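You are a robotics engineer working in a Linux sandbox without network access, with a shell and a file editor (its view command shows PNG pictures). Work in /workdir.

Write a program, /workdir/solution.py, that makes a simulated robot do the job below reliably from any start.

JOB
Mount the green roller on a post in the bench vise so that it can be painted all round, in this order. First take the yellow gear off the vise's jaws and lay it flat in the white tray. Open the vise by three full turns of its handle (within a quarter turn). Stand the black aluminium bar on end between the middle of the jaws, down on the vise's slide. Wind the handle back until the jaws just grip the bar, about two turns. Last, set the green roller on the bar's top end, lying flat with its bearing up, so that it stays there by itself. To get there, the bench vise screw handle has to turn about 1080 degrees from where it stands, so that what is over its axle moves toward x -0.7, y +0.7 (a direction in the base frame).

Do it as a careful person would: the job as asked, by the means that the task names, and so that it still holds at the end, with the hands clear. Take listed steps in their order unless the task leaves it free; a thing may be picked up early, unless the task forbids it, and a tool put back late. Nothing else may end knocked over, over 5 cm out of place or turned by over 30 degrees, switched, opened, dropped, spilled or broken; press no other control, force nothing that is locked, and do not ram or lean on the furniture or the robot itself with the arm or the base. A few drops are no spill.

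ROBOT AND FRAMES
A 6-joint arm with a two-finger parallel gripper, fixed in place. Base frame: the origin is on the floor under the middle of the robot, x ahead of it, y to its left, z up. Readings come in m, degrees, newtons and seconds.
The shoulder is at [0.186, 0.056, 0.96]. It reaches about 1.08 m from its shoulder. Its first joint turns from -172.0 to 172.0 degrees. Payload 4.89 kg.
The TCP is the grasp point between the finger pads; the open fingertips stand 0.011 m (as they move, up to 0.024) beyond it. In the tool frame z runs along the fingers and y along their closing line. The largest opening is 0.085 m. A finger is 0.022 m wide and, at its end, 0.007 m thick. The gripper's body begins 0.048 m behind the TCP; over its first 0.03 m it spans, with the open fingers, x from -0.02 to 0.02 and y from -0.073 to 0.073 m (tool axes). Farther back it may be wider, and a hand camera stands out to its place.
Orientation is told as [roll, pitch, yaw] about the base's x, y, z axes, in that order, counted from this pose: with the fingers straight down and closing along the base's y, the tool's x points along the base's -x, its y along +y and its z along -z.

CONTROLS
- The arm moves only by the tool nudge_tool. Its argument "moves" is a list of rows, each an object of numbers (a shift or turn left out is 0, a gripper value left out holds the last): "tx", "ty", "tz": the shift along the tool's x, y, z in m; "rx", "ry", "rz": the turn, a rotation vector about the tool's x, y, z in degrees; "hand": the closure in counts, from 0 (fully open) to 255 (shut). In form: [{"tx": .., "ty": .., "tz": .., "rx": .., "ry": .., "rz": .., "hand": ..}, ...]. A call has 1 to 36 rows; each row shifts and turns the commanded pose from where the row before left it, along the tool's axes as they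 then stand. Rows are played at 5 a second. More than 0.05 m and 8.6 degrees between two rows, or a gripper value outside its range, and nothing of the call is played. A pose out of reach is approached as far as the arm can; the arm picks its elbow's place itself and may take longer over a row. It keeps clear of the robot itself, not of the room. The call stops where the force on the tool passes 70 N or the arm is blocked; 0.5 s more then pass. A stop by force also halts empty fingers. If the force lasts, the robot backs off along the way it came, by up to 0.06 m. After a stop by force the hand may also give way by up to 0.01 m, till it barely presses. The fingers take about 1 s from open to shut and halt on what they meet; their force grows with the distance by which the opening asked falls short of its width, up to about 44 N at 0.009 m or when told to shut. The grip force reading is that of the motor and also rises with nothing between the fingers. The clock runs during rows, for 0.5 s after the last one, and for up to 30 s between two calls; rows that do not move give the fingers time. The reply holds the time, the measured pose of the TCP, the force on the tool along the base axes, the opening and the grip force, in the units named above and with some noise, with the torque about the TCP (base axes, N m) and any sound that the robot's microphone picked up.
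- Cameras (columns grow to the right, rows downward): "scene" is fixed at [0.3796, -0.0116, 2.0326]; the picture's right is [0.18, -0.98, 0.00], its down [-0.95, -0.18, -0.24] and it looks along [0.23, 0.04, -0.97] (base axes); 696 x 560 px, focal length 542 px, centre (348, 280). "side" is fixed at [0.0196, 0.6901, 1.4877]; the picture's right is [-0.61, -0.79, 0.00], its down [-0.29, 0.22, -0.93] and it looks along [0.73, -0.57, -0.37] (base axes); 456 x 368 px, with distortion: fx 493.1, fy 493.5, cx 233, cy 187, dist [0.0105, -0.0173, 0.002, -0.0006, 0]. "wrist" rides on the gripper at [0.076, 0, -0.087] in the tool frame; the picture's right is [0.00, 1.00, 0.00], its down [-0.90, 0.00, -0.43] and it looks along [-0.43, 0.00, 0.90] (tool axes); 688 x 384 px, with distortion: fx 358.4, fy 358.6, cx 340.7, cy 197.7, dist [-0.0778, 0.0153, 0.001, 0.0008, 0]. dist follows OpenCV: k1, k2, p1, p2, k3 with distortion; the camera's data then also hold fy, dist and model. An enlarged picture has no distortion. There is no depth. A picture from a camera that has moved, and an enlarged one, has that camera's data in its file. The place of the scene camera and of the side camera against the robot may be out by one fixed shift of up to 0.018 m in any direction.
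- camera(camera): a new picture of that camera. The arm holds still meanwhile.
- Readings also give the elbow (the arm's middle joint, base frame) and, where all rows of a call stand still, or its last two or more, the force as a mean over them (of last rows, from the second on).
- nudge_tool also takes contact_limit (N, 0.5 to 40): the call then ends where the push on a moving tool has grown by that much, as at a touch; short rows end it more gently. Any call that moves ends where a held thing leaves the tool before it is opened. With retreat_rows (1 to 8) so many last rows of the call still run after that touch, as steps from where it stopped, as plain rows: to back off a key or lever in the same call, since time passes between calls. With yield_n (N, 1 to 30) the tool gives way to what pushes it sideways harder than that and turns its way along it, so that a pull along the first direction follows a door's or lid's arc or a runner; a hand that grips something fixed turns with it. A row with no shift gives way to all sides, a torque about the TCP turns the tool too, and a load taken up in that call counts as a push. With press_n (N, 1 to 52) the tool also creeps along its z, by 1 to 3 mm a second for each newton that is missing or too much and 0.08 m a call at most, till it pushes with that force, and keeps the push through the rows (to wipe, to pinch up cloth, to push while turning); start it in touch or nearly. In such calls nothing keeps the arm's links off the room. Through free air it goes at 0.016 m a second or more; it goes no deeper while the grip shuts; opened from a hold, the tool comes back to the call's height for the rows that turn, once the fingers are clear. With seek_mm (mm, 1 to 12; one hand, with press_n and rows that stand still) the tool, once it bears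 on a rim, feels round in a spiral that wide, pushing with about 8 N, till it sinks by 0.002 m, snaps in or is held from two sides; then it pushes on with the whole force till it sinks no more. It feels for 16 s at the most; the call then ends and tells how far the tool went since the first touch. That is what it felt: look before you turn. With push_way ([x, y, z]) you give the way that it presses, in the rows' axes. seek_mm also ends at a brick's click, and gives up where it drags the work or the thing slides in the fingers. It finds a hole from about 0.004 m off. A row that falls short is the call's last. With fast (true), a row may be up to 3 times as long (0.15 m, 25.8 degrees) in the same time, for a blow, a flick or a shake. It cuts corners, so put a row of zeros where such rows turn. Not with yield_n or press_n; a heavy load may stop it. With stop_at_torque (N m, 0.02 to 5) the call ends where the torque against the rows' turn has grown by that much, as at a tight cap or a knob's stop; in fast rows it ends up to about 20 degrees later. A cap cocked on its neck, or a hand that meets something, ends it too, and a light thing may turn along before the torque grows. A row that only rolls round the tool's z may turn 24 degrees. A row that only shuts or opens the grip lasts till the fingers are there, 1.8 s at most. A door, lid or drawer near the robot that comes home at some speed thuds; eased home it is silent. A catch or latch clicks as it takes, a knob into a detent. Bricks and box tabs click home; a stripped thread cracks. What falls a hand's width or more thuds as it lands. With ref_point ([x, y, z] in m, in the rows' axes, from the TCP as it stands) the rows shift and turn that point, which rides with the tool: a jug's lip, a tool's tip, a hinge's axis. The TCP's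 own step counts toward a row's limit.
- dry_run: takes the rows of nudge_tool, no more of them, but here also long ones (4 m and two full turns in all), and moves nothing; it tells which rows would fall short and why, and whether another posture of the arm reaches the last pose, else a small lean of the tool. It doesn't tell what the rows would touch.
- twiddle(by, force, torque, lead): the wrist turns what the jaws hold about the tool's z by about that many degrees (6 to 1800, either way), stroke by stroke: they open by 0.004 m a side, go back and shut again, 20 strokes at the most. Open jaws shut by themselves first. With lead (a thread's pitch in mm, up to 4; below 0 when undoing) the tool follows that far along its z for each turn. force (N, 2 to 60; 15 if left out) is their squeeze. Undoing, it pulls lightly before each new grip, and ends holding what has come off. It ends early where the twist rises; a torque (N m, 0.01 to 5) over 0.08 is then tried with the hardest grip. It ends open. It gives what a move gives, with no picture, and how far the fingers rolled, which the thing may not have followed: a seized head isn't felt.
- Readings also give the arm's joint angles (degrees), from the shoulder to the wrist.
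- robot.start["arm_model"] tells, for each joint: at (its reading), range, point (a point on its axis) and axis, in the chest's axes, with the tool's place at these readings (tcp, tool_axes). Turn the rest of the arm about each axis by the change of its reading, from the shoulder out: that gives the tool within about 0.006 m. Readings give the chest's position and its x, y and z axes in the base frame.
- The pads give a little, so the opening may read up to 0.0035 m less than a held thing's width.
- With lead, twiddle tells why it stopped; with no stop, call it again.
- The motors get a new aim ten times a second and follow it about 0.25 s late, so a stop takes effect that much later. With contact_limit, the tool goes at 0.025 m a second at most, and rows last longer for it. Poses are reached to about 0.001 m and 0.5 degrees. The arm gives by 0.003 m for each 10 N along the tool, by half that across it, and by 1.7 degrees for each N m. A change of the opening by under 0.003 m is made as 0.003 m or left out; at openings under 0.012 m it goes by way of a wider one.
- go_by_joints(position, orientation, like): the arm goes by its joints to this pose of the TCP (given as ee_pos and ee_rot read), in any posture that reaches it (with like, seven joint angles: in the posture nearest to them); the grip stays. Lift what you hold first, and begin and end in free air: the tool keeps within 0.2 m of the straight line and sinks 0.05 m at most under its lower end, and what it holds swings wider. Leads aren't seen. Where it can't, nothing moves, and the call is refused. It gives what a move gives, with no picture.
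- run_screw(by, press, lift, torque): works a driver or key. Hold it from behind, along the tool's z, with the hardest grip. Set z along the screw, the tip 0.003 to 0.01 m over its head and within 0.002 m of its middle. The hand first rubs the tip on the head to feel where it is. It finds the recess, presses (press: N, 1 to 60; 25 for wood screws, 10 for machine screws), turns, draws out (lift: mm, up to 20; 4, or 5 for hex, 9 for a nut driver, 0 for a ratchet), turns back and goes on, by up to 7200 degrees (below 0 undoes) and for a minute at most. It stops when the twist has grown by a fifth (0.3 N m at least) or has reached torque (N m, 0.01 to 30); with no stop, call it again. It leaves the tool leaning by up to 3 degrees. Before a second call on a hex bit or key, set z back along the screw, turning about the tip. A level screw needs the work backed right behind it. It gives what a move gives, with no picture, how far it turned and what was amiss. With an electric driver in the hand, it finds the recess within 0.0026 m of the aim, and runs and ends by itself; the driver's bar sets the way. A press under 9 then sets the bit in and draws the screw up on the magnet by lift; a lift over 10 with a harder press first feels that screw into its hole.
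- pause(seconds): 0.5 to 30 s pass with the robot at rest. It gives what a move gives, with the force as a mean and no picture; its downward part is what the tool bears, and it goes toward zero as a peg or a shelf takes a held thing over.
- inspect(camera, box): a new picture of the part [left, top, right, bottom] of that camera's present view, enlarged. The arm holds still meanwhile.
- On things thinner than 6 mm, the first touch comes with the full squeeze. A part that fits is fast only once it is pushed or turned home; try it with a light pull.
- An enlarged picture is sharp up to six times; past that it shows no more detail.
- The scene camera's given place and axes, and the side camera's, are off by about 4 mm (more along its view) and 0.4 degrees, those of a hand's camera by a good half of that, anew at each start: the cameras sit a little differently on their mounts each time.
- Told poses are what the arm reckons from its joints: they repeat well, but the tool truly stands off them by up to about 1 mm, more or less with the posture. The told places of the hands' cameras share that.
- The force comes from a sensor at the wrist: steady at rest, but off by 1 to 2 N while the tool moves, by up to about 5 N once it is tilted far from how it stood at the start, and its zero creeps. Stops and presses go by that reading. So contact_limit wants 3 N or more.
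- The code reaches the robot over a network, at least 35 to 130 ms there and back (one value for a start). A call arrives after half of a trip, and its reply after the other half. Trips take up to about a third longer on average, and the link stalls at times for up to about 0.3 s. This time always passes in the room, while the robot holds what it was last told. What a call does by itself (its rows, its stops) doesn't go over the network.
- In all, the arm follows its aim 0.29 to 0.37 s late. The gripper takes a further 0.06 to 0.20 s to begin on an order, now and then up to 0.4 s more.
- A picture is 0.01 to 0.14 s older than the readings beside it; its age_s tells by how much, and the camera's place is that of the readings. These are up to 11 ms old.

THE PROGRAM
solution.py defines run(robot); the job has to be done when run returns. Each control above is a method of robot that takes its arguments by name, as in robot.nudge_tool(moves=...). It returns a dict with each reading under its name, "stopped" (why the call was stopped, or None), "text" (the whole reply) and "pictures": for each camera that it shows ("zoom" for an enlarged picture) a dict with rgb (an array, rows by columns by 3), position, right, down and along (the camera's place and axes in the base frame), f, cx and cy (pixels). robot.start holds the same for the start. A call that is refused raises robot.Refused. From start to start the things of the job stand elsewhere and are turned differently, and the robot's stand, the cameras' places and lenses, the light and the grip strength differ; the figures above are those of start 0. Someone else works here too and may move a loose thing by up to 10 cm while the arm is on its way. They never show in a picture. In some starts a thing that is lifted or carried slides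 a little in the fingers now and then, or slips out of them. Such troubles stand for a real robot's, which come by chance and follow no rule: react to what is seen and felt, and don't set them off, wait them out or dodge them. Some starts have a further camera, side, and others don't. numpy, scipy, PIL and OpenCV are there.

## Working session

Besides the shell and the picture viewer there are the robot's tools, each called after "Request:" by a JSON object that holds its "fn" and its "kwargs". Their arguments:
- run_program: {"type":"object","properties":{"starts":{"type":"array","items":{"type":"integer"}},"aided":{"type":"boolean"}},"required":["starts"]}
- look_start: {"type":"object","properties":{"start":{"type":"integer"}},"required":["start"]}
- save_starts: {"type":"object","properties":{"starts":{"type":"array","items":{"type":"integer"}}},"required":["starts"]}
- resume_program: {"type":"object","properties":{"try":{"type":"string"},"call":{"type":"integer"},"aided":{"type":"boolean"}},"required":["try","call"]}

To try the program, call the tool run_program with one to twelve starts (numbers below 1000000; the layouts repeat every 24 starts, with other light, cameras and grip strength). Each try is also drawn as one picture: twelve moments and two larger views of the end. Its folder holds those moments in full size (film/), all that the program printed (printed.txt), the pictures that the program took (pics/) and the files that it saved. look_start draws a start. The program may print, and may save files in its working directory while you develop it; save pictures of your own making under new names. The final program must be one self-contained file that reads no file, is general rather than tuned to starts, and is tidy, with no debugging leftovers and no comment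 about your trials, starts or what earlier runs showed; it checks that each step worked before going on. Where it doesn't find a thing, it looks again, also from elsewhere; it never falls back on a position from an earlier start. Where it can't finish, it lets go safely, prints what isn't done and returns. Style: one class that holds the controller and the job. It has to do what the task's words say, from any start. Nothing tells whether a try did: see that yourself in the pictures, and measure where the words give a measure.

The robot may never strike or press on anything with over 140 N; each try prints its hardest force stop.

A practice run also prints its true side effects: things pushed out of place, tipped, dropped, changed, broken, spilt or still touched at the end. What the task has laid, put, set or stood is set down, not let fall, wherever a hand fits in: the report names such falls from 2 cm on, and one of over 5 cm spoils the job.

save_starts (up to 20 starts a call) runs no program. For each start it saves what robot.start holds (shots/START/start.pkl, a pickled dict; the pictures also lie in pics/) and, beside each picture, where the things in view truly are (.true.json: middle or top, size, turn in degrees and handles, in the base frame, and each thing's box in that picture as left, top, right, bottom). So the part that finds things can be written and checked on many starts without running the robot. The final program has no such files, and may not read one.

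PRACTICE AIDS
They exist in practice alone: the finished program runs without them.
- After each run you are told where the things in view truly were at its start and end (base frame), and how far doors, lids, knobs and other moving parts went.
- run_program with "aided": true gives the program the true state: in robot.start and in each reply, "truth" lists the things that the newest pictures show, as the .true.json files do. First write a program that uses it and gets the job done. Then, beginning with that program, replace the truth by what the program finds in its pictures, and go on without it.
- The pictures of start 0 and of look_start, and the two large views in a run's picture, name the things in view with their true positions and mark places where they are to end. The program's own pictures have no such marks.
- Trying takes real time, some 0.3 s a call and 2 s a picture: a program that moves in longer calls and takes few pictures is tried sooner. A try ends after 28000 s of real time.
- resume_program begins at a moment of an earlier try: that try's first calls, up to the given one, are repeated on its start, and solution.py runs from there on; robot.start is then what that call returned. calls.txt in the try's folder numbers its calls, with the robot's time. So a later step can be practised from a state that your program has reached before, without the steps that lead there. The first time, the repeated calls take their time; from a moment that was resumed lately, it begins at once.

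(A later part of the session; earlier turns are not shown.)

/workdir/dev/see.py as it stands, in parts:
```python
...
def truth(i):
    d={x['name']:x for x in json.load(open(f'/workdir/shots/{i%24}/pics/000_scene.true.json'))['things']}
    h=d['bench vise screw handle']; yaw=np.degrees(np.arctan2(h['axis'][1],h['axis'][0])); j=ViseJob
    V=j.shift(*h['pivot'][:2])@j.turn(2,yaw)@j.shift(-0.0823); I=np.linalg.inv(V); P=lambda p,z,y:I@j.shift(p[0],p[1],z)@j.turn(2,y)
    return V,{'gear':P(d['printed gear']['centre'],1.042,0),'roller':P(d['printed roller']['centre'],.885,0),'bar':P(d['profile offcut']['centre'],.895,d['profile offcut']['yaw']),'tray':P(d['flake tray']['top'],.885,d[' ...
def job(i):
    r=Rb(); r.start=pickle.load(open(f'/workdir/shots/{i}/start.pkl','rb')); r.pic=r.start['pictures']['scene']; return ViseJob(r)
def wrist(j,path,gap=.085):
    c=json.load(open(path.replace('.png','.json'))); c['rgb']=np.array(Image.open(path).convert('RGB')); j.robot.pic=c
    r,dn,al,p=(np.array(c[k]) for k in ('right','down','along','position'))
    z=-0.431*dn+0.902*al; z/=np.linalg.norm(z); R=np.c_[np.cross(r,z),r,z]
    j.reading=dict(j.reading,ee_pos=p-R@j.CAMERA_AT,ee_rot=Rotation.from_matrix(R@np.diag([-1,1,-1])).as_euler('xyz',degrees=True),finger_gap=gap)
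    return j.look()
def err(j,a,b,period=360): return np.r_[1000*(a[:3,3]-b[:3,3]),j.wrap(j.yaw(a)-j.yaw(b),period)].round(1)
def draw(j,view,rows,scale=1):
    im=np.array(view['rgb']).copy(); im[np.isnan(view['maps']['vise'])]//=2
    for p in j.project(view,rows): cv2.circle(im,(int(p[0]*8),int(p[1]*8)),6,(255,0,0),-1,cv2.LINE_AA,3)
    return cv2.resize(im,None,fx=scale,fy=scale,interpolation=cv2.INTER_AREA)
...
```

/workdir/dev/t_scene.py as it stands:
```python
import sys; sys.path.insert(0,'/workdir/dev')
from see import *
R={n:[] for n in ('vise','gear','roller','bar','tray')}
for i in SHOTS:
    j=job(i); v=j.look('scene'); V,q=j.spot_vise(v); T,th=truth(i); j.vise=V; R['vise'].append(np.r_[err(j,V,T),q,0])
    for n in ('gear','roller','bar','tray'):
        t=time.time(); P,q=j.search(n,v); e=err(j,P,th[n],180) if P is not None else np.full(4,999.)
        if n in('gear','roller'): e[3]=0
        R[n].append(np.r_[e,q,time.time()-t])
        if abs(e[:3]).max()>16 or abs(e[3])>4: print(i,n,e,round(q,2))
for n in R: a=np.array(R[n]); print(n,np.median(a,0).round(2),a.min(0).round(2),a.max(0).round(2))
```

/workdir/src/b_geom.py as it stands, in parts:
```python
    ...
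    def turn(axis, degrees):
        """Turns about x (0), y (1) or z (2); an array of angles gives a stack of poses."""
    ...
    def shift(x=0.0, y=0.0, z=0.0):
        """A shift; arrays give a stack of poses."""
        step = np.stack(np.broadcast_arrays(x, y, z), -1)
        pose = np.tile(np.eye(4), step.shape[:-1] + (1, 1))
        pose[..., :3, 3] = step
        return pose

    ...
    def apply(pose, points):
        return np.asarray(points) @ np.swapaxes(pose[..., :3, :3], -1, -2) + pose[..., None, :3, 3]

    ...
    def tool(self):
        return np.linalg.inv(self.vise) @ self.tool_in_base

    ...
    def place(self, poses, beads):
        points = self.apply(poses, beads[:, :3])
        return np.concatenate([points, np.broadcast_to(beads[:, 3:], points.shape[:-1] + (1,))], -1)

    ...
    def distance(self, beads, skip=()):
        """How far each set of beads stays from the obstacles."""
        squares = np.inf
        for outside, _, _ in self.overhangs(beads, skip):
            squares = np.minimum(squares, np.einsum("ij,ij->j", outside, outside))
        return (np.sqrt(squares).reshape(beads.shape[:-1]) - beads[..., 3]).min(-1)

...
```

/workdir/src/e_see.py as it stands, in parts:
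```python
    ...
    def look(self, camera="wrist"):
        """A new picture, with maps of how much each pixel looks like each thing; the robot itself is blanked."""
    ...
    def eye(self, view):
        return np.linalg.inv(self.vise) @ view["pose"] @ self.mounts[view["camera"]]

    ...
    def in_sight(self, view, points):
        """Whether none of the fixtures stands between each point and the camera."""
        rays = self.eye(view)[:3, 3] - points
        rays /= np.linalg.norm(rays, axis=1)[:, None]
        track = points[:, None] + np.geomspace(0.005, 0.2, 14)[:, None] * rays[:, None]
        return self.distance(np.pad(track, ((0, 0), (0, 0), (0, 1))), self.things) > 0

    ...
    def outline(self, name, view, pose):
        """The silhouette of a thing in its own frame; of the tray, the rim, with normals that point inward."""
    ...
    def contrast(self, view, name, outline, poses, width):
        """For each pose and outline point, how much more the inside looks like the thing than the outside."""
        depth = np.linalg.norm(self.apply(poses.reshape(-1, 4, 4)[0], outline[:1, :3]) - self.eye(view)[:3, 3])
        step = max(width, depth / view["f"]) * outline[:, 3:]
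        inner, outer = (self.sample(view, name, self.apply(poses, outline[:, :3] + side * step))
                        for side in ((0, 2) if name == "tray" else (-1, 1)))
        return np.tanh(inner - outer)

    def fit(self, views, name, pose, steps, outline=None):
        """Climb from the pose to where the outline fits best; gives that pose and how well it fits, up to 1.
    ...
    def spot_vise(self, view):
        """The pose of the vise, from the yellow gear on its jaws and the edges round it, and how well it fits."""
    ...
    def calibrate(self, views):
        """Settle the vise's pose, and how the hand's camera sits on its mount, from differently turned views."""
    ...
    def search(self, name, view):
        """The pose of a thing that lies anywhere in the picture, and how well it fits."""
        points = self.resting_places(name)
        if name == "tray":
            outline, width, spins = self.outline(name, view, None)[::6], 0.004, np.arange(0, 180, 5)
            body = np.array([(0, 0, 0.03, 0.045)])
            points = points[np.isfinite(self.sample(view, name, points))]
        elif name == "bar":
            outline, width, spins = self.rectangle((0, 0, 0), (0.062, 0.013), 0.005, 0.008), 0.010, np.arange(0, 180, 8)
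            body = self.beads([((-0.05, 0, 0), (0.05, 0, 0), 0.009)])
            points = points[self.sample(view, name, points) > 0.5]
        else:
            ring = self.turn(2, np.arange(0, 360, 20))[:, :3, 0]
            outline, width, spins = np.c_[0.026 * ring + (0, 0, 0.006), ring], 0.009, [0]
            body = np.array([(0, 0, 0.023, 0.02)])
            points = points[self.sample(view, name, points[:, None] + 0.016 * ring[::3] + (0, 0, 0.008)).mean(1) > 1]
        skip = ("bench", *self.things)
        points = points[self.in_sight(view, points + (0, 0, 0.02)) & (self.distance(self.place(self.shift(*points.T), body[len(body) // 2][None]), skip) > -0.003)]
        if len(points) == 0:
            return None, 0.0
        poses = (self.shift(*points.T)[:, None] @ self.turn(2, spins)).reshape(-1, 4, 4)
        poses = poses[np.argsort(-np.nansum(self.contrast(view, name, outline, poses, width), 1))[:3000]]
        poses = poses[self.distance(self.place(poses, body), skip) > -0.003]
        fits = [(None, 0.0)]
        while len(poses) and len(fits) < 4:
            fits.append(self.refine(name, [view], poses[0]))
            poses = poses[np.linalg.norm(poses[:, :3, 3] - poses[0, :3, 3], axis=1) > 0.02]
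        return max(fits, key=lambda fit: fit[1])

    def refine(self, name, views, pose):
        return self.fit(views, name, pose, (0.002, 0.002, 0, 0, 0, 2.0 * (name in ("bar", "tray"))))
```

View /workdir/v/a.png

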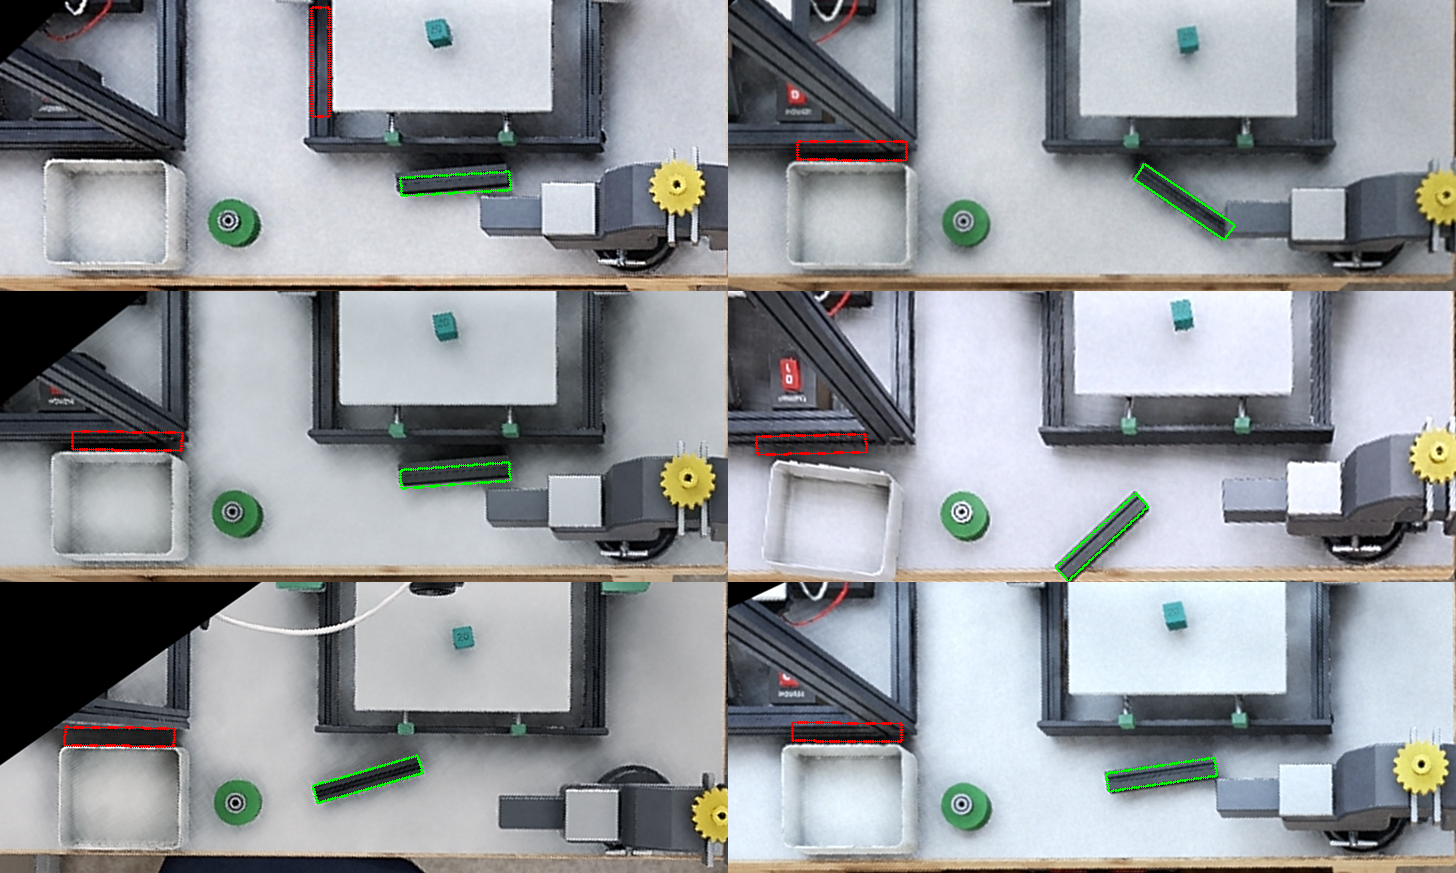

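```bash
cd /workdir; python3 - <<'E'
s=open('src/e_see.py').read()
i=s.index('        skip = ("bench", *self.things)\n'); k=s.index('    def refine(')
s=s[:i]+'''        skip = ("bench", name) if name == "bar" else ("bench", *self.things)

        def freedom(poses):
            return np.interp(self.distance(self.place(poses, body), skip), (-0.005, 0.0, 0.012), (0, 0.6, 1))

        points = points[self.distance(self.place(self.shift(*points.T), body[len(body) // 2][None]), skip) > -0.003]
        points = points[self.in_sight(view, points + (0, 0, 0.02))]
        if len(points) == 0:
            return None, 0.0
        poses = (self.shift(*points.T)[:, None] @ self.turn(2, spins)).reshape(-1, 4, 4)
        scores = np.nansum(self.contrast(view, name, outline, poses, width), 1)
        best = np.argsort(-scores)[:3000]
        poses = poses[best[np.argsort(-scores[best] * freedom(poses[best]))]]
        fits = []
        while len(poses) and len(fits) < 3:
            fits.append(self.refine(name, [view], poses[0]))
            poses = poses[np.linalg.norm(poses[:, :3, 3] - poses[0, :3, 3], axis=1) > 0.02]
        pose, quality = max(fits, key=lambda fit: fit[1] * freedom(fit[0]))
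        return pose, quality * (freedom(pose) > 0)

'''+s[k:]
open('src/e_see.py','w').write(s)
s=open('dev/t_scene.py').read()
s=s.replace("('gear','roller','bar','tray'):\n        t=","('tray','gear','roller','bar'):\n        t=").replace("        if n in(","        j.things[n]=P\n        if n in(")
open('dev/t_scene.py','w').write(s)
E
python3 dev/t_scene.py
cat > dev/t_wrist.py <<'E'
import sys; sys.path.insert(0,'/workdir/dev')
from see import *
ims=[]
for run in sorted(glob.glob('runs/011_start*')+glob.glob('runs/008_start[08]')):
    i=int(run.split('start')[1]); j=job(i); T,th=truth(i); V,q=j.spot_vise(j.look('scene')); j.vise=V
    fs=sorted(glob.glob(run+'/pics/*_wrist.png')); vs=[wrist(j,f) for f in fs[2:5]]
    j.vise=V@j.spot_vise(vs[0])[0]; j.calibrate(vs); D=np.linalg.inv(j.vise)@T; th={n:D@p for n,p in th.items()}; j.things=dict(th); out=[f'{i} V{err(j,j.vise,T)}']; done=set()
    for f in fs[5:]:
        v=wrist(j,f); E=j.eye(v)
        for n in th:
            l=(np.linalg.inv(E)@th[n])[:3,3]
            if n not in done and (np.hypot(*l[:2])<.004 and abs(l[2]-.23)<.006 or n=='tray' and np.linalg.norm(j.tool[:2,3]-th[n][:2,3])<.05):
                if n=='tray': v=wrist(j,f,.018)
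                done.add(n); t=time.time(); P,q=j.search(n,v); e=err(j,P,th[n],180); e[3]*=n in('bar','tray'); out.append(f'{n}{e[[0,1,3]]} {q:.2f} {time.time()-t:.1f}s')
                if n=='bar' and i in (8,12,1) or n=='tray' and i in (8,20,4): ims.append(draw(j,v,j.apply(P,j.outline(n,v,P)[:,:3]),.75))
    print(*out)
Image.fromarray(np.vstack([np.hstack(ims[k:k+3]) for k in (0,3)])).save('v/a.png')
E
python3 dev/t_wrist.py
```

```text
12 bar [ 22.8 -16.1   0.    0.5] 0.44
vise [-1.4   3.75  0.    0.    0.77  0.  ] [-20.   -15.4    0.    -0.9    0.61   0.  ] [19.8  20.5   0.    0.8   0.91  0.  ]
gear [-0.35  0.05  0.    0.    0.95  0.08] [-4.2  -2.    0.    0.    0.68  0.06] [1.4  2.1  0.   0.   0.96 0.12]
roller [-2.6  -0.3   0.    0.    0.95  0.07] [-7.6  -8.1   0.    0.    0.76  0.04] [1.2  3.6  0.   0.   0.96 0.1 ]
bar [-1.4  -0.25  0.   -0.1   0.77  0.41] [ -6.   -16.1    0.    -3.     0.41   0.27] [22.8   2.2   0.    0.9   0.93  0.63]
tray [-1.55 -1.2   0.   -0.4   0.79  3.08] [ -7.9  -11.6    0.    -1.6    0.39   2.32] [7.   6.3  0.   0.7  0.98 3.91]
0 V[ 0.1 -0.1  0.   0. ] gear[-0.1  0.9  0. ] 0.94 0.1s tray[ 0.2  0.2 -0.4] 0.98 0.7s bar[-0.3  0.2 -0.4] 0.82 0.2s roller[-0.6  0.1  0. ] 0.96 0.1s
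8 V[ 0.6 -1.8  0.  -0.2] gear[1.9 0.9 0. ] 0.93 0.1s tray[ -8.5  -9.6 -90. ] 0.62 0.7s bar[ 1.8 -5.8  0.3] 0.48 0.2s roller[1.1 0.4 0. ] 0.96 0.1s
1 V[ 0.7  1.6  0.  -0.3] gear[  3.7 -13.9  -0. ] 0.22 0.1s tray[ 1.4 -1.1 -0.4] 0.70 1.5s bar[ 0.1  0.1 -0.7] 0.61 0.3s roller[ 0.2 -0.7 -0. ] 0.96 0.1s
12 V[-0.8  1.4  0.  -0.4] gear[-0.4  0.  -0. ] 0.94 0.1s tray[-118.6    2.7   89.6] 0.47 1.4s bar[0.7 1.1 0.4] 0.54 0.3s roller[-0.  -0.2 -0. ] 0.77 0.1s
17 V[-0.2  1.6  0.   0.1] gear[15.7  6.3  0. ] 0.34 0.1s tray[0.4 2.3 0.3] 0.76 1.6s bar[-0.3  1.   0.1] 0.77 0.2s
20 V[0.8 0.8 0.  0.3] gear[ 1.  -2.7  0. ] 0.73 0.1s tray[-1.6 -0.5  1. ] 0.73 1.1s bar[-0.9 -2.   0.6] 0.61 0.2s roller[-0.6 -1.7  0. ] 0.91 0.1s
4 V[-0.   0.8  0.  -0.3] gear[-0.6  0.5  0. ] 0.91 0.0s tray[-0.4  0.2 -0.4] 0.99 0.5s bar[ 0.2  0.9 -0.2] 0.62 0.2s roller[-0.7 -0.7  0. ] 0.96 0.1sTraceback (most recent call last):
  File "/workdir/dev/t_wrist.py", line 14, in <module>
    done.add(n); t=time.time(); P,q=j.search(n,v); e=err(j,P,th[n],180); e[3]*=n in('bar','tray'); out.append(f'{n}{e[[0,1,3]]} {q:.2f} {time.time()-t:.1f}s')
                                                     ~~~^^^^^^^^^^^^^^^
  File "/workdir/dev/see.py", line 21, in err
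    def err(j,a,b,period=360): return np.r_[1000*(a[:3,3]-b[:3,3]),j.wrap(j.yaw(a)-j.yaw(b),period)].round(1)
                                                  ~^^^^^^
TypeError: 'NoneType' object is not subscriptable
```

View /workdir/v/a.png

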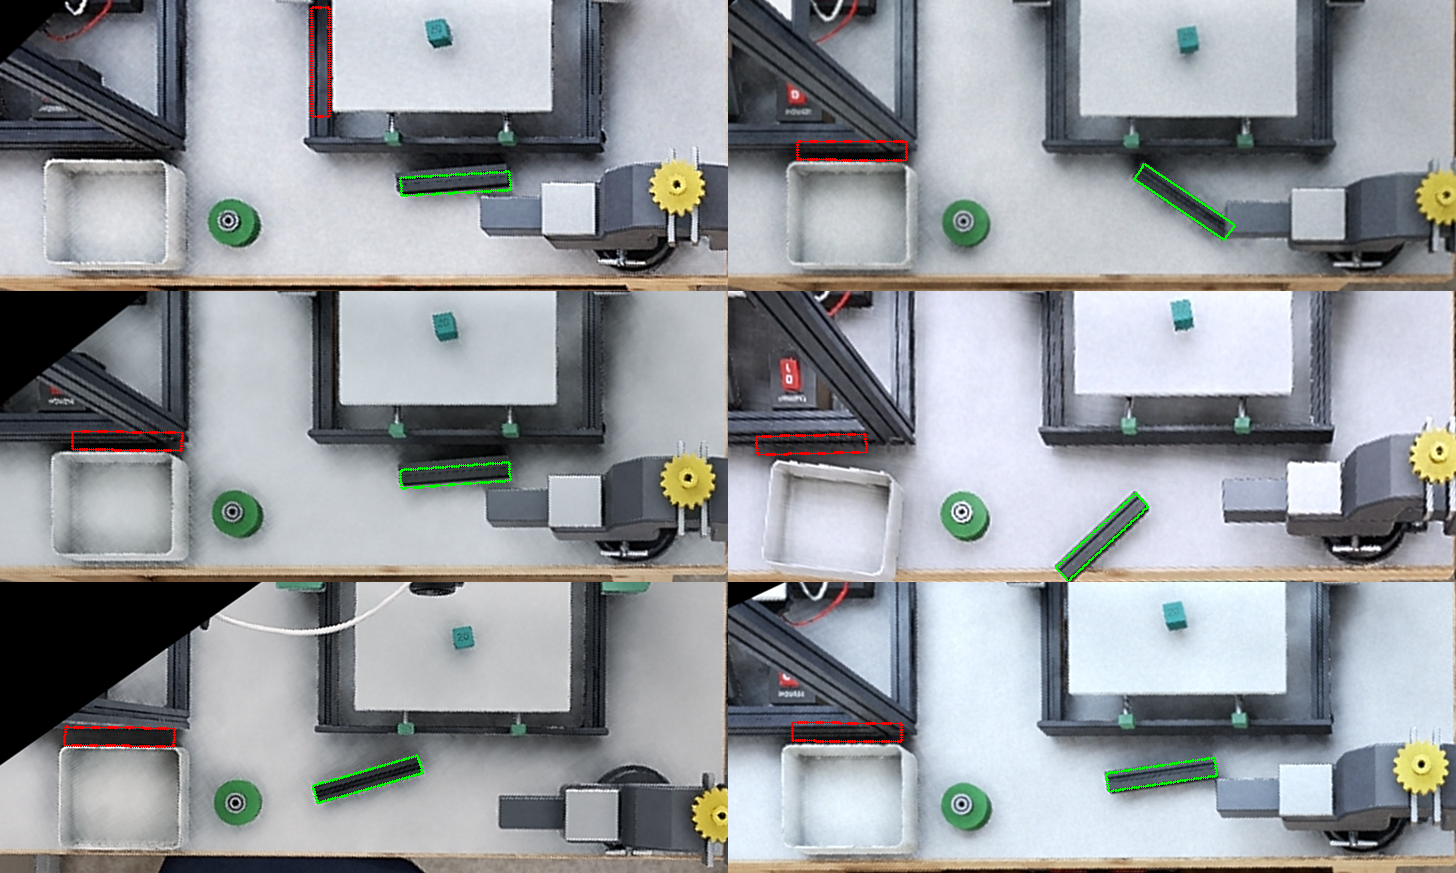

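```bash
cd /workdir && ls -la . src dev && wc -l src/* dev/*.py && cat src/a_head.py src/b_geom.py
```

```text
.:
total 88
drwxr-xr-x  9 agent agent  4096 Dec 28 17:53 .
drwxr-xr-x 22 root  root   4096 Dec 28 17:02 ..
drwxr-xr-x  2 agent agent  4096 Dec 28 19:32 dev
drwxr-xr-x  2 agent agent  4096 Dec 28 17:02 pics
drwxr-xr-x 23 agent agent  4096 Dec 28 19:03 runs
drwxr-xr-x 46 agent agent  4096 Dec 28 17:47 shots
-rw-r--r--  1 agent agent 42236 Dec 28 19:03 solution.py
drwxr-xr-x  2 agent agent  4096 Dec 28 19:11 src
drwxr-xr-x  3 agent agent  4096 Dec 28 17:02 start0
-rw-r--r--  1 agent agent   630 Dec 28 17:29 summ.py
-rw-r--r--  1 agent agent  1262 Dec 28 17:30 summ2.py
drwxr-xr-x  2 agent agent  4096 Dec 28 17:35 v

dev:
total 128
drwxr-xr-x 2 agent agent 4096 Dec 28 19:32 .
drwxr-xr-x 9 agent agent 4096 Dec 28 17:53 ..
-rw-r--r-- 1 agent agent  424 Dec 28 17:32 chk.py
-rw-r--r-- 1 agent agent  608 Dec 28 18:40 cr.py
-rw-r--r-- 1 agent agent 4537 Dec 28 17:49 dims.py
-rw-r--r-- 1 agent agent  914 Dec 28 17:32 e1.py
-rw-r--r-- 1 agent agent 1887 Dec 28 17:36 e2.py
-rw-r--r-- 1 agent agent 1018 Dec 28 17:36 fake.py
-rw-r--r-- 1 agent agent 2579 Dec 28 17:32 helper.py
-rw-r--r-- 1 agent agent 8905 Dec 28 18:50 job_aided.py
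-rw-r--r-- 1 agent agent 8920 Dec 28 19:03 job_slide.py
-rw-r--r-- 1 agent agent 2265 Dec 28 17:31 kin.py
-rw-r--r-- 1 agent agent 1730 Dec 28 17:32 kin_only.py
-rw-r--r-- 1 agent agent  548 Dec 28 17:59 lay.py
-rw-r--r-- 1 agent agent 2330 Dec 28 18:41 offl.py
-rw-r--r-- 1 agent agent 1903 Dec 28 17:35 ov.py
-rw-r--r-- 1 agent agent 2221 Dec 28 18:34 probe1.py
-rw-r--r-- 1 agent agent 1792 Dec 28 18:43 rt.py
-rw-r--r-- 1 agent agent  490 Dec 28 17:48 s3.py
-rw-r--r-- 1 agent agent 1987 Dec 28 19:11 see.py
-rw-r--r-- 1 agent agent  631 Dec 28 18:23 show.py
-rw-r--r-- 1 agent agent  882 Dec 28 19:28 t.py
-rw-r--r-- 1 agent agent 1872 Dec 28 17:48 t2.py
-rw-r--r-- 1 agent agent  679 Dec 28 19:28 t_scene.py
-rw-r--r-- 1 agent agent 1234 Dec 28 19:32 t_wrist.py
-rw-r--r-- 1 agent agent 1717 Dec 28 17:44 tri.py
-rw-r--r-- 1 agent agent 1955 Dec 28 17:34 vis.py

src:
total 64
drwxr-xr-x 2 agent agent  4096 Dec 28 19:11 .
drwxr-xr-x 9 agent agent  4096 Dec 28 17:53 ..
-rw-r--r-- 1 agent agent  4013 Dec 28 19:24 a_head.py
-rw-r--r-- 1 agent agent 14202 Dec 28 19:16 b_geom.py
-rw-r--r-- 1 agent agent  4555 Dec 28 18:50 c_motion.py
-rw-r--r-- 1 agent agent 10808 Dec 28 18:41 d_plan.py
-rw-r--r-- 1 agent agent 13568 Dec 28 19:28 e_see.py
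    80 src/a_head.py
   266 src/b_geom.py
    90 src/c_motion.py
   172 src/d_plan.py
   218 src/e_see.py
     9 dev/chk.py
    13 dev/cr.py
    60 dev/dims.py
    21 dev/e1.py
    36 dev/e2.py
    18 dev/fake.py
    46 dev/helper.py
   145 dev/job_aided.py
   145 dev/job_slide.py
    38 dev/kin.py
    30 dev/kin_only.py
     6 dev/lay.py
    33 dev/offl.py
    36 dev/ov.py
    36 dev/probe1.py
    23 dev/rt.py
     5 dev/s3.py
    26 dev/see.py
    11 dev/show.py
    12 dev/t.py
    25 dev/t2.py
    12 dev/t_scene.py
    17 dev/t_wrist.py
    26 dev/tri.py
    29 dev/vis.py
  1684 total
"""Mount the green roller on a post in the bench vise.

Poses are 4 x 4 matrices in the vise frame: its origin lies on the floor under the
middle of the fixed jaw's face, x runs along the screw toward the handle, y toward
the back of the bench and z up.  Lengths are in m and angles in degrees.
"""
import itertools

import cv2
import numpy as np
from scipy.ndimage import map_coordinates
from scipy.optimize import least_squares
from scipy.spatial.transform import Rotation


class ViseJob:
    """The controller and the job."""

    # The arm.
    UPPER_ARM, FOREARM, SIDE_STEP, WRIST, TOOL = 0.425, 0.392, 0.134, 0.100, 0.242
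    JOINTS = [0, 1, 3, 4, 5, 6]
    JOINT_LOW = np.array([-160.0, -25.0, 9.0, -60.0, 14.0, -171.0])
    JOINT_HIGH = np.array([160.0, 105.0, 152.0, 265.0, 160.0, 171.0])
    FINGERS_DOWN = np.diag([-1.0, 1.0, -1.0, 1.0])
    FULL_OPENING = 0.085
    CAMERA_AT, CAMERA_AIM = np.array([0.076, 0.0, -0.087]), np.array([-0.431, 0.0, 0.902])

    # The vise and the things.
    BENCH_Z, SLIDE_Z, AXLE_Z, JAW_Z = 0.885, 0.965, 0.970, 1.042
    PITCH, PLATE = 0.004, 0.0055
    HANDLE_X = 0.071
    HANDLE_LENGTH, HANDLE_RADIUS, CRANK_RADIUS = 0.140, 0.0045, 0.090
    BAR_LENGTH, BAR_WIDTH = 0.120, 0.020
    GEAR_RADIUS, GEAR_DISC, GEAR_HEIGHT, HUB_RADIUS = 0.026, 0.008, 0.018, 0.009
    ROLLER_RADIUS, ROLLER_HEIGHT, BEARING_TOP = 0.025, 0.016, 0.022
    TRAY_HALF, TRAY_HEIGHT, TRAY_FLOOR = np.array([0.065, 0.055]), 0.040, 0.004
    WIDTH = {"gear": 2 * HUB_RADIUS, "bar": BAR_WIDTH, "roller": 2 * ROLLER_RADIUS}

    # What stands fixed round the vise, as (name, lowest corner, highest corner).
    FIXTURES = [
        ("bench", (-1.10, -0.056, 0.0), (0.055, 0.70, BENCH_Z)),
        ("vise", (-0.125, -0.055, BENCH_Z), (0.023, 0.055, 0.925)),
        ("vise", (-0.138, -0.030, 0.920), (-0.018, 0.030, 0.983)),
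        ("vise", (-0.080, -0.030, 0.970), (-0.025, 0.030, 1.036)),
        ("vise", (-0.040, -0.030, 1.010), (0.0, 0.030, JAW_Z)),
        ("vise", (-0.0055, -0.045, 1.017), (0.0, 0.045, JAW_Z)),
        ("printer", (-0.396, 0.079, BENCH_Z), (-0.070, 0.55, 0.927)),
        ("printer", (-0.309, 0.074, 0.920), (-0.291, 0.10, 0.938)),
        ("printer", (-0.189, 0.074, 0.920), (-0.171, 0.10, 0.938)),
        ("printer", (-0.352, 0.096, 0.920), (-0.122, 0.38, 0.970)),
        ("printer", (-0.490, 0.230, BENCH_Z), (0.010, 0.45, 1.36)),
        ("printer", (-1.00, 0.085, BENCH_Z), (-0.541, 0.55, 1.48)),
        ("printer", (-0.550, 0.100, 1.33), (-0.470, 0.55, 1.42)),
        ("chair", (-0.75, -0.57, 0.0), (-0.31, -0.42, 0.96)),
        ("chair", (-0.75, -0.50, 0.0), (-0.28, 0.0, 0.58)),
        ("floor", (0.05, -0.15, 0.0), (0.80, 0.70, 0.68)),
        ("wall", (-1.50, -1.50, 0.0), (-1.08, 0.70, 2.5)),
        ("wall", (-1.50, 0.60, 0.0), (1.50, 0.90, 2.5)),
    ]
    # The parts that the screw moves, with x counted from the moving jaw's face.
    SLIDING_PARTS = [
        ("vise", (-0.2175, -0.017, 0.929), (0.020, 0.017, SLIDE_Z)),
        ("vise", (0.0, -0.045, 1.017), (0.0055, 0.045, JAW_Z)),
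        ("vise", (0.0, -0.030, 1.005), (0.042, 0.030, JAW_Z)),
        ("vise", (0.016, -0.030, 0.918), (0.058, 0.030, 1.010)),
        ("vise", (0.050, -0.022, 0.948), (0.084, 0.022, 0.992)),
    ]

    def __init__(self, robot):
        self.robot = robot
        self.reading = robot.start
        self.shoulder = np.add(robot.start["chest position"], robot.start["arm_model"]["point"][0])
        self.vise = np.eye(4)       # the vise frame in the base frame
        self.first_gap = 0.016      # between the jaws, before the handle is turned
        self.handle_angle = 0.0     # from hanging down, rising as the vise opens
        self.things = {}            # name: pose of the middle of its underside (bar: of its middle)
        self.held = None            # (name, its pose in the tool frame)
        self.mounts = {"wrist": np.eye(4), "scene": np.eye(4)}      # corrections of the cameras' told poses
        self.random = np.random.default_rng(0)

    # ------------------------------------------------------------------ geometry

    @staticmethod
    def turn(axis, degrees):
        """Turns about x (0), y (1) or z (2); an array of angles gives a stack of poses."""
        angle = np.radians(degrees)
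        pose = np.tile(np.eye(4), np.shape(angle) + (1, 1))
        i, j = (axis + 1) % 3, (axis + 2) % 3
        pose[..., i, i] = pose[..., j, j] = np.cos(angle)
        pose[..., j, i] = np.sin(angle)
        pose[..., i, j] = -np.sin(angle)
        return pose

    @staticmethod
    def shift(x=0.0, y=0.0, z=0.0):
        """A shift; arrays give a stack of poses."""
        step = np.stack(np.broadcast_arrays(x, y, z), -1)
        pose = np.tile(np.eye(4), step.shape[:-1] + (1, 1))
        pose[..., :3, 3] = step
        return pose

    def motion(self, move, spin):
        """Poses from shifts and rotation vectors."""
        pose = self.shift(*np.moveaxis(move, -1, 0))
        pose[..., :3, :3] = Rotation.from_rotvec(spin, degrees=True).as_matrix()
        return pose

    @staticmethod
    def apply(pose, points):
        return np.asarray(points) @ np.swapaxes(pose[..., :3, :3], -1, -2) + pose[..., None, :3, 3]

    @staticmethod
    def wrap(degrees, period=360.0):
        return (degrees + period / 2) % period - period / 2

    @staticmethod
    def yaw(pose, axis=0):
        return np.degrees(np.arctan2(pose[..., 1, axis], pose[..., 0, axis]))

    @staticmethod
    def difference(a, b):
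        """The shift and the rotation vector that lead from pose a to pose b, in a's axes."""
        step = np.linalg.inv(a) @ b
        return step[..., :3, 3], Rotation.from_matrix(step[..., :3, :3]).as_rotvec(degrees=True)

    def attitude(self, heading, tilt):
        """Level fingers that lean from straight down toward the camera's side, which faces `heading`."""
        return self.turn(2, np.add(heading, 180.0)) @ self.turn(1, tilt) @ self.FINGERS_DOWN

    def line(self, corners, step=0.02, turn_step=6.0):
        """Poses along straight lines through the corners, without the first."""
        poses = []
        for a, b in zip(corners, corners[1:]):
            move, spin = self.difference(a, b)
            count = int(max(np.linalg.norm(move) / step, np.linalg.norm(spin) / turn_step)) + 1
            share = np.linspace(0, 1, count + 1)[1:, None]
            poses.extend(a @ self.motion(share * move, share * spin))
        return np.array(poses)

    # ---------------------------------------------------------------- kinematics

    @property
    def tool_in_base(self):
        roll, pitch, yaw = self.reading["ee_rot"]
        return (self.shift(*self.reading["ee_pos"]) @ self.turn(2, yaw) @ self.turn(1, pitch)
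                @ self.turn(0, roll) @ self.FINGERS_DOWN)

    @property
    def tool(self):
        return np.linalg.inv(self.vise) @ self.tool_in_base

    @property
    def joints(self):
        return np.array(self.reading["joint angles"], float)[self.JOINTS]

    @property
    def arm_base(self):
        return np.linalg.inv(self.vise) @ self.shift(*self.shoulder)

    def links(self, joints):
        """The frames of upper arm, forearm, first and second wrist link, and of the tool."""
        q = np.moveaxis(np.asarray(joints, float), -1, 0)
        upper = self.arm_base @ self.turn(2, q[0]) @ self.turn(1, q[1])
        fore = upper @ self.shift(z=self.UPPER_ARM) @ self.turn(1, q[2])
        wrist = fore @ self.shift(y=self.SIDE_STEP, z=self.FOREARM) @ self.turn(1, -q[3])
        hand = wrist @ self.shift(self.WRIST) @ self.turn(0, 90 - q[4])
        tool = hand @ self.shift(z=-self.TOOL) @ self.turn(2, -q[5]) @ self.FINGERS_DOWN
        return upper, fore, wrist, hand, tool

    def solve_joints(self, poses):
        """Joint angles (elbow up) for tool poses, and whether each can be reached."""
        tool = np.linalg.inv(self.arm_base) @ poses
        x, y = np.moveaxis(tool[..., :2, 3] - self.TOOL * tool[..., :2, 2], -1, 0)
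        side = np.arcsin(np.minimum(self.SIDE_STEP / np.hypot(x, y), 1))
        swing = self.wrap(np.degrees(np.arctan2(y, x) - side))
        hand = self.turn(2, -swing) @ tool @ self.FINGERS_DOWN @ self.shift(z=self.TOOL)
        pitch = np.degrees(np.arctan2(hand[..., 0, 2], hand[..., 2, 2]))
        bend = np.degrees(np.arcsin(np.clip(hand[..., 1, 2], -1, 1)))
        roll = -self.yaw(self.turn(0, bend) @ self.turn(1, -pitch) @ hand)
        ahead = hand[..., 0, 3] - self.WRIST * np.cos(np.radians(pitch))
        up = hand[..., 2, 3] + self.WRIST * np.sin(np.radians(pitch))
        a, b = self.UPPER_ARM, self.FOREARM
        elbow = np.arccos(np.clip((ahead ** 2 + up ** 2 - a * a - b * b) / (2 * a * b), -1, 1))
        lean = np.degrees(np.arctan2(ahead, up) - np.arctan2(b * np.sin(elbow), a + b * np.cos(elbow)))
        elbow = np.degrees(elbow)
        q = np.stack([swing, lean, elbow, (lean + elbow - pitch + 76) % 360 - 76, bend + 90, roll], -1)
        return q, ((q > self.JOINT_LOW) & (q < self.JOINT_HIGH)).all(-1) & (self.off_mast(q) > 0)

    def off_mast(self, joints):
        """How far the first joint may swing before the arm meets the mast on its stand, or the mast's head."""
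        swing, lean, elbow = np.moveaxis(joints[..., :3], -1, 0)
        wrist = self.UPPER_ARM * np.cos(np.radians(lean)) + self.FOREARM * np.cos(np.radians(lean + elbow))
        least = np.maximum(np.interp(lean, (25, 30, 40, 45, 50, 60), (-107, -110, -114, -119, -127, -148)),
                           np.interp(wrist, (0.49, 0.53, 0.62), (-150, -85, -65)))
        return np.minimum(swing - least, np.interp(lean, (-20, -10, 20), (75, 87, 124)) - swing)

    def strain(self, joints):
        """A cost that rises as joints near their limits."""
        spare = np.concatenate([joints - self.JOINT_LOW, self.JOINT_HIGH - joints, self.off_mast(joints)[..., None]], -1)
        return 2 * np.exp(-spare.clip(0) / 6).sum(-1)

    # ---------------------------------------------------------------- collisions

    def gap_at(self, handle_angle):
        return self.first_gap + self.PITCH * handle_angle / 360

    @property
    def jaw_gap(self):
        return self.gap_at(self.handle_angle)

    @staticmethod
    def beads(rods):
        """Rows of (x, y, z, radius) that fill rods given as (end, end, radius)."""
        rows = []
        for a, b, radius in rods:
            count = int(np.linalg.norm(np.subtract(b, a)) / max(1.2 * radius, 0.006)) + 2
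            rows.append(np.c_[np.linspace(a, b, count), np.full(count, radius)])
        return np.vstack(rows)

    @staticmethod
    def fingertip(opening):
        """How far the fingertips stand beyond the TCP."""
        return 0.024 - 0.013 * ((opening - 0.009) / 0.076) ** 2

    def hand_beads(self, opening):
        """The fingers, their links, the body and the camera, in the tool frame."""
        y, tip = opening / 2, self.fingertip(opening)
        knuckle = (0.056 + min(0.007, 0.16 * opening), -0.064 - 0.3 * opening)
        rods = [((x, y + 0.0035, tip - 0.0035), (x, y + 0.0035, tip - 0.034), 0.0035)
                for x in (-0.0075, 0, 0.0075)]
        for s in (-1, 1):
            rods += [((0.0045 * s, y + 0.0095, tip - 0.010), (0.0045 * s, y + 0.0095, tip - 0.036), 0.0035),
                     ((0.008 * s, y + 0.008, tip - 0.046), (0.008 * s, y + 0.022, tip - 0.054), 0.0075),
                     ((0.007 * s, y + 0.022, tip - 0.054), (0.007 * s, *knuckle), 0.008),
                     ((0.013 * s, y + 0.007, tip - 0.044), (0.013 * s, 0.013, -0.080), 0.007)]
        rods += [((0, *knuckle), (0, 0.030, -0.095), 0.012), ((0, 0.012, -0.064), (0, 0.024, -0.085), 0.017)]
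        finger = self.beads(rods)
        body = self.beads([((0, 0, -0.125), (0, 0, -0.20), 0.046),
                           ((-0.048, -0.022, -0.089), (-0.048, 0.022, -0.089), 0.011),
                           ((-0.045, -0.020, -0.113), (-0.045, 0.020, -0.113), 0.016),
                           ((0.081, -0.005, -0.100), (0.081, 0.005, -0.100), 0.024)])
        return np.vstack([finger, finger * (1, -1, 1, 1), body])

    def thing_beads(self, name):
        if name == "bar":
            end = self.BAR_LENGTH / 2 - 0.005
            return self.beads([((-end, y, z), (end, y, z), 0.006)
                               for y in (-0.005, 0.005) for z in (-0.005, 0.005)])
        radius, half = {"gear": (self.GEAR_RADIUS, self.GEAR_DISC / 2),
                        "roller": (self.ROLLER_RADIUS, self.ROLLER_HEIGHT / 2)}[name]
        ring = self.apply(self.turn(2, np.arange(0, 360, 20)), [(radius - half, 0, half)])[:, 0]
        return np.c_[np.vstack([ring, (0, 0, half)]), np.full(len(ring) + 1, half)]

    def arm_beads(self, frames):
        """The beads of each arm link for the frames that `links` gives, with room to spare."""
        side = self.SIDE_STEP
        shapes = [[((0, side, 0.1), (0, side, self.UPPER_ARM), 0.072)],
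                  [((0, side, 0), (0, 0, 0), 0.075), ((0, 0.007, 0), (0, 0.007, self.FOREARM), 0.058)],
                  [((0, -side - 0.01, 0), (0, 0, 0), 0.06), ((-0.02, 0, 0), (self.WRIST, 0, 0), 0.06)],
                  [((0, 0, 0.02), (0, 0, -0.06), 0.058)]]
        return [self.place(frame, self.beads(rods)) for frame, rods in zip(frames, shapes)]

    def place(self, poses, beads):
        points = self.apply(poses, beads[:, :3])
        return np.concatenate([points, np.broadcast_to(beads[:, 3:], points.shape[:-1] + (1,))], -1)

    def obstacles(self, skip=()):
        """Boxes as (pose, lowest corner, highest corner)."""
        boxes = [(name, np.eye(4), low, high) for name, low, high in self.FIXTURES]
        boxes += [(name, self.shift(self.jaw_gap), low, high) for name, low, high in self.SLIDING_PARTS]
        handle = self.shift(self.jaw_gap + self.HANDLE_X, 0, self.AXLE_Z) @ self.turn(0, self.handle_angle)
        boxes.append(("handle", handle, (-0.008, -0.008, -self.HANDLE_LENGTH - 0.005), (0.008, 0.008, 0.025)))
        for name, pose in self.things.items():
            if name == "tray":
                (x, y), top, wall = self.TRAY_HALF, self.TRAY_HEIGHT, 0.004
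                boxes += [(name, pose @ self.turn(2, angle), (a - wall, -b, 0), (a, b, top))
                          for angle, a, b in ((0, x, y), (90, y, x), (180, x, y), (270, y, x))]
            elif name == "bar":
                half = np.array([self.BAR_LENGTH, self.BAR_WIDTH, self.BAR_WIDTH]) / 2
                boxes.append((name, pose, -half, half))
            else:
                radius, top = {"gear": (self.GEAR_RADIUS, self.GEAR_HEIGHT),
                               "roller": (self.ROLLER_RADIUS, self.BEARING_TOP)}[name]
                boxes += [(name, pose @ self.turn(2, angle), (-radius, -0.6 * radius, 0), (radius, 0.6 * radius, top))
                          for angle in (0, 60, 120)]
        return [box[1:] for box in boxes if box[0] not in skip]

    def overhangs(self, beads, skip):
        """For each obstacle, how far the beads' middles lie outside it along each of its axes, and its top."""
        points = np.ascontiguousarray(beads.reshape(-1, 4)[:, :3].T, np.float32)
        for pose, low, high in self.obstacles(skip):
            axes, half = pose[:3, :3], np.subtract(high, low) / 2
            middle = np.add(low, high) / 2 + pose[:3, 3] @ axes
            outside = np.float32(axes.T) @ points
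            outside -= np.float32(middle[:, None])
            np.abs(outside, out=outside)
            outside -= np.float32(half[:, None])
            yield np.maximum(outside, 0, out=outside), axes, axes[2] @ middle + np.abs(axes[2]) @ half

    def distance(self, beads, skip=()):
        """How far each set of beads stays from the obstacles."""
        squares = np.inf
        for outside, _, _ in self.overhangs(beads, skip):
            squares = np.minimum(squares, np.einsum("ij,ij->j", outside, outside))
        return (np.sqrt(squares).reshape(beads.shape[:-1]) - beads[..., 3]).min(-1)

    def rise_needed(self, beads, skip=()):
        """How far each set of beads must be raised to pass over what lies below or just beside it."""
        heights, radii = beads.reshape(-1, 4)[:, 2:].T
        ground = np.zeros(len(heights))
        for outside, axes, top in self.overhangs(beads, skip):
            aside = np.linalg.norm(outside[np.abs(axes[2]) < 0.1], axis=0)
            ground[(aside < radii + 0.007) & (ground < top)] = top
        return (ground + radii - heights).reshape(beads.shape[:-1]).max(-1)

    def clearance(self, joints, opening, held=None, skip=()):
        """How far arm, hand and load stay from the room and from the robot's own body."""
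        frames = self.links(joints)
        hand = self.hand_beads(opening)
        if held:
            hand = np.vstack([hand, self.place(held[1], self.thing_beads(held[0]))])
            skip = (*skip, held[0])
        arm = self.arm_beads(frames)
        room = self.distance(np.concatenate([*arm, self.place(frames[-1], hand)], -2), skip)
        ball = self.place(frames[-1], np.array([(0, 0, -0.045, 0.085), (0.07, 0, -0.10, 0.035)]))
        column = self.place(self.arm_base + 0 * frames[0], self.beads([((0, 0, 0), (0, 0, -0.3), 0.12)]))
        body = np.concatenate([arm[0], arm[1], column], -2)
        apart = np.linalg.norm(ball[..., :, None, :3] - body[..., None, :, :3], axis=-1)
        own = (apart - ball[..., :, None, 3] - body[..., None, :, 3]).min((-1, -2))
        return np.minimum(room, own + 0.02)

    def room_at(self, poses, opening, held=None, skip=()):
        """The clearance at tool poses; -1 where they are out of reach."""
        joints, reached = self.solve_joints(poses)
        room = np.full(reached.shape, -1.0)
        if reached.any():
            room[reached] = self.clearance(joints[reached], opening, held, skip)
        return room

    def room_along(self, poses, opening, held=None, skip=()):
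        """The least clearance along a path; -1 if the arm cannot follow it smoothly."""
        joints, reached = self.solve_joints(poses)
        if not reached.all() or (len(poses) > 1 and np.abs(np.diff(joints, axis=0)).max() > 30):
            return -1.0
        return self.clearance(joints, opening, held, skip).min()
```

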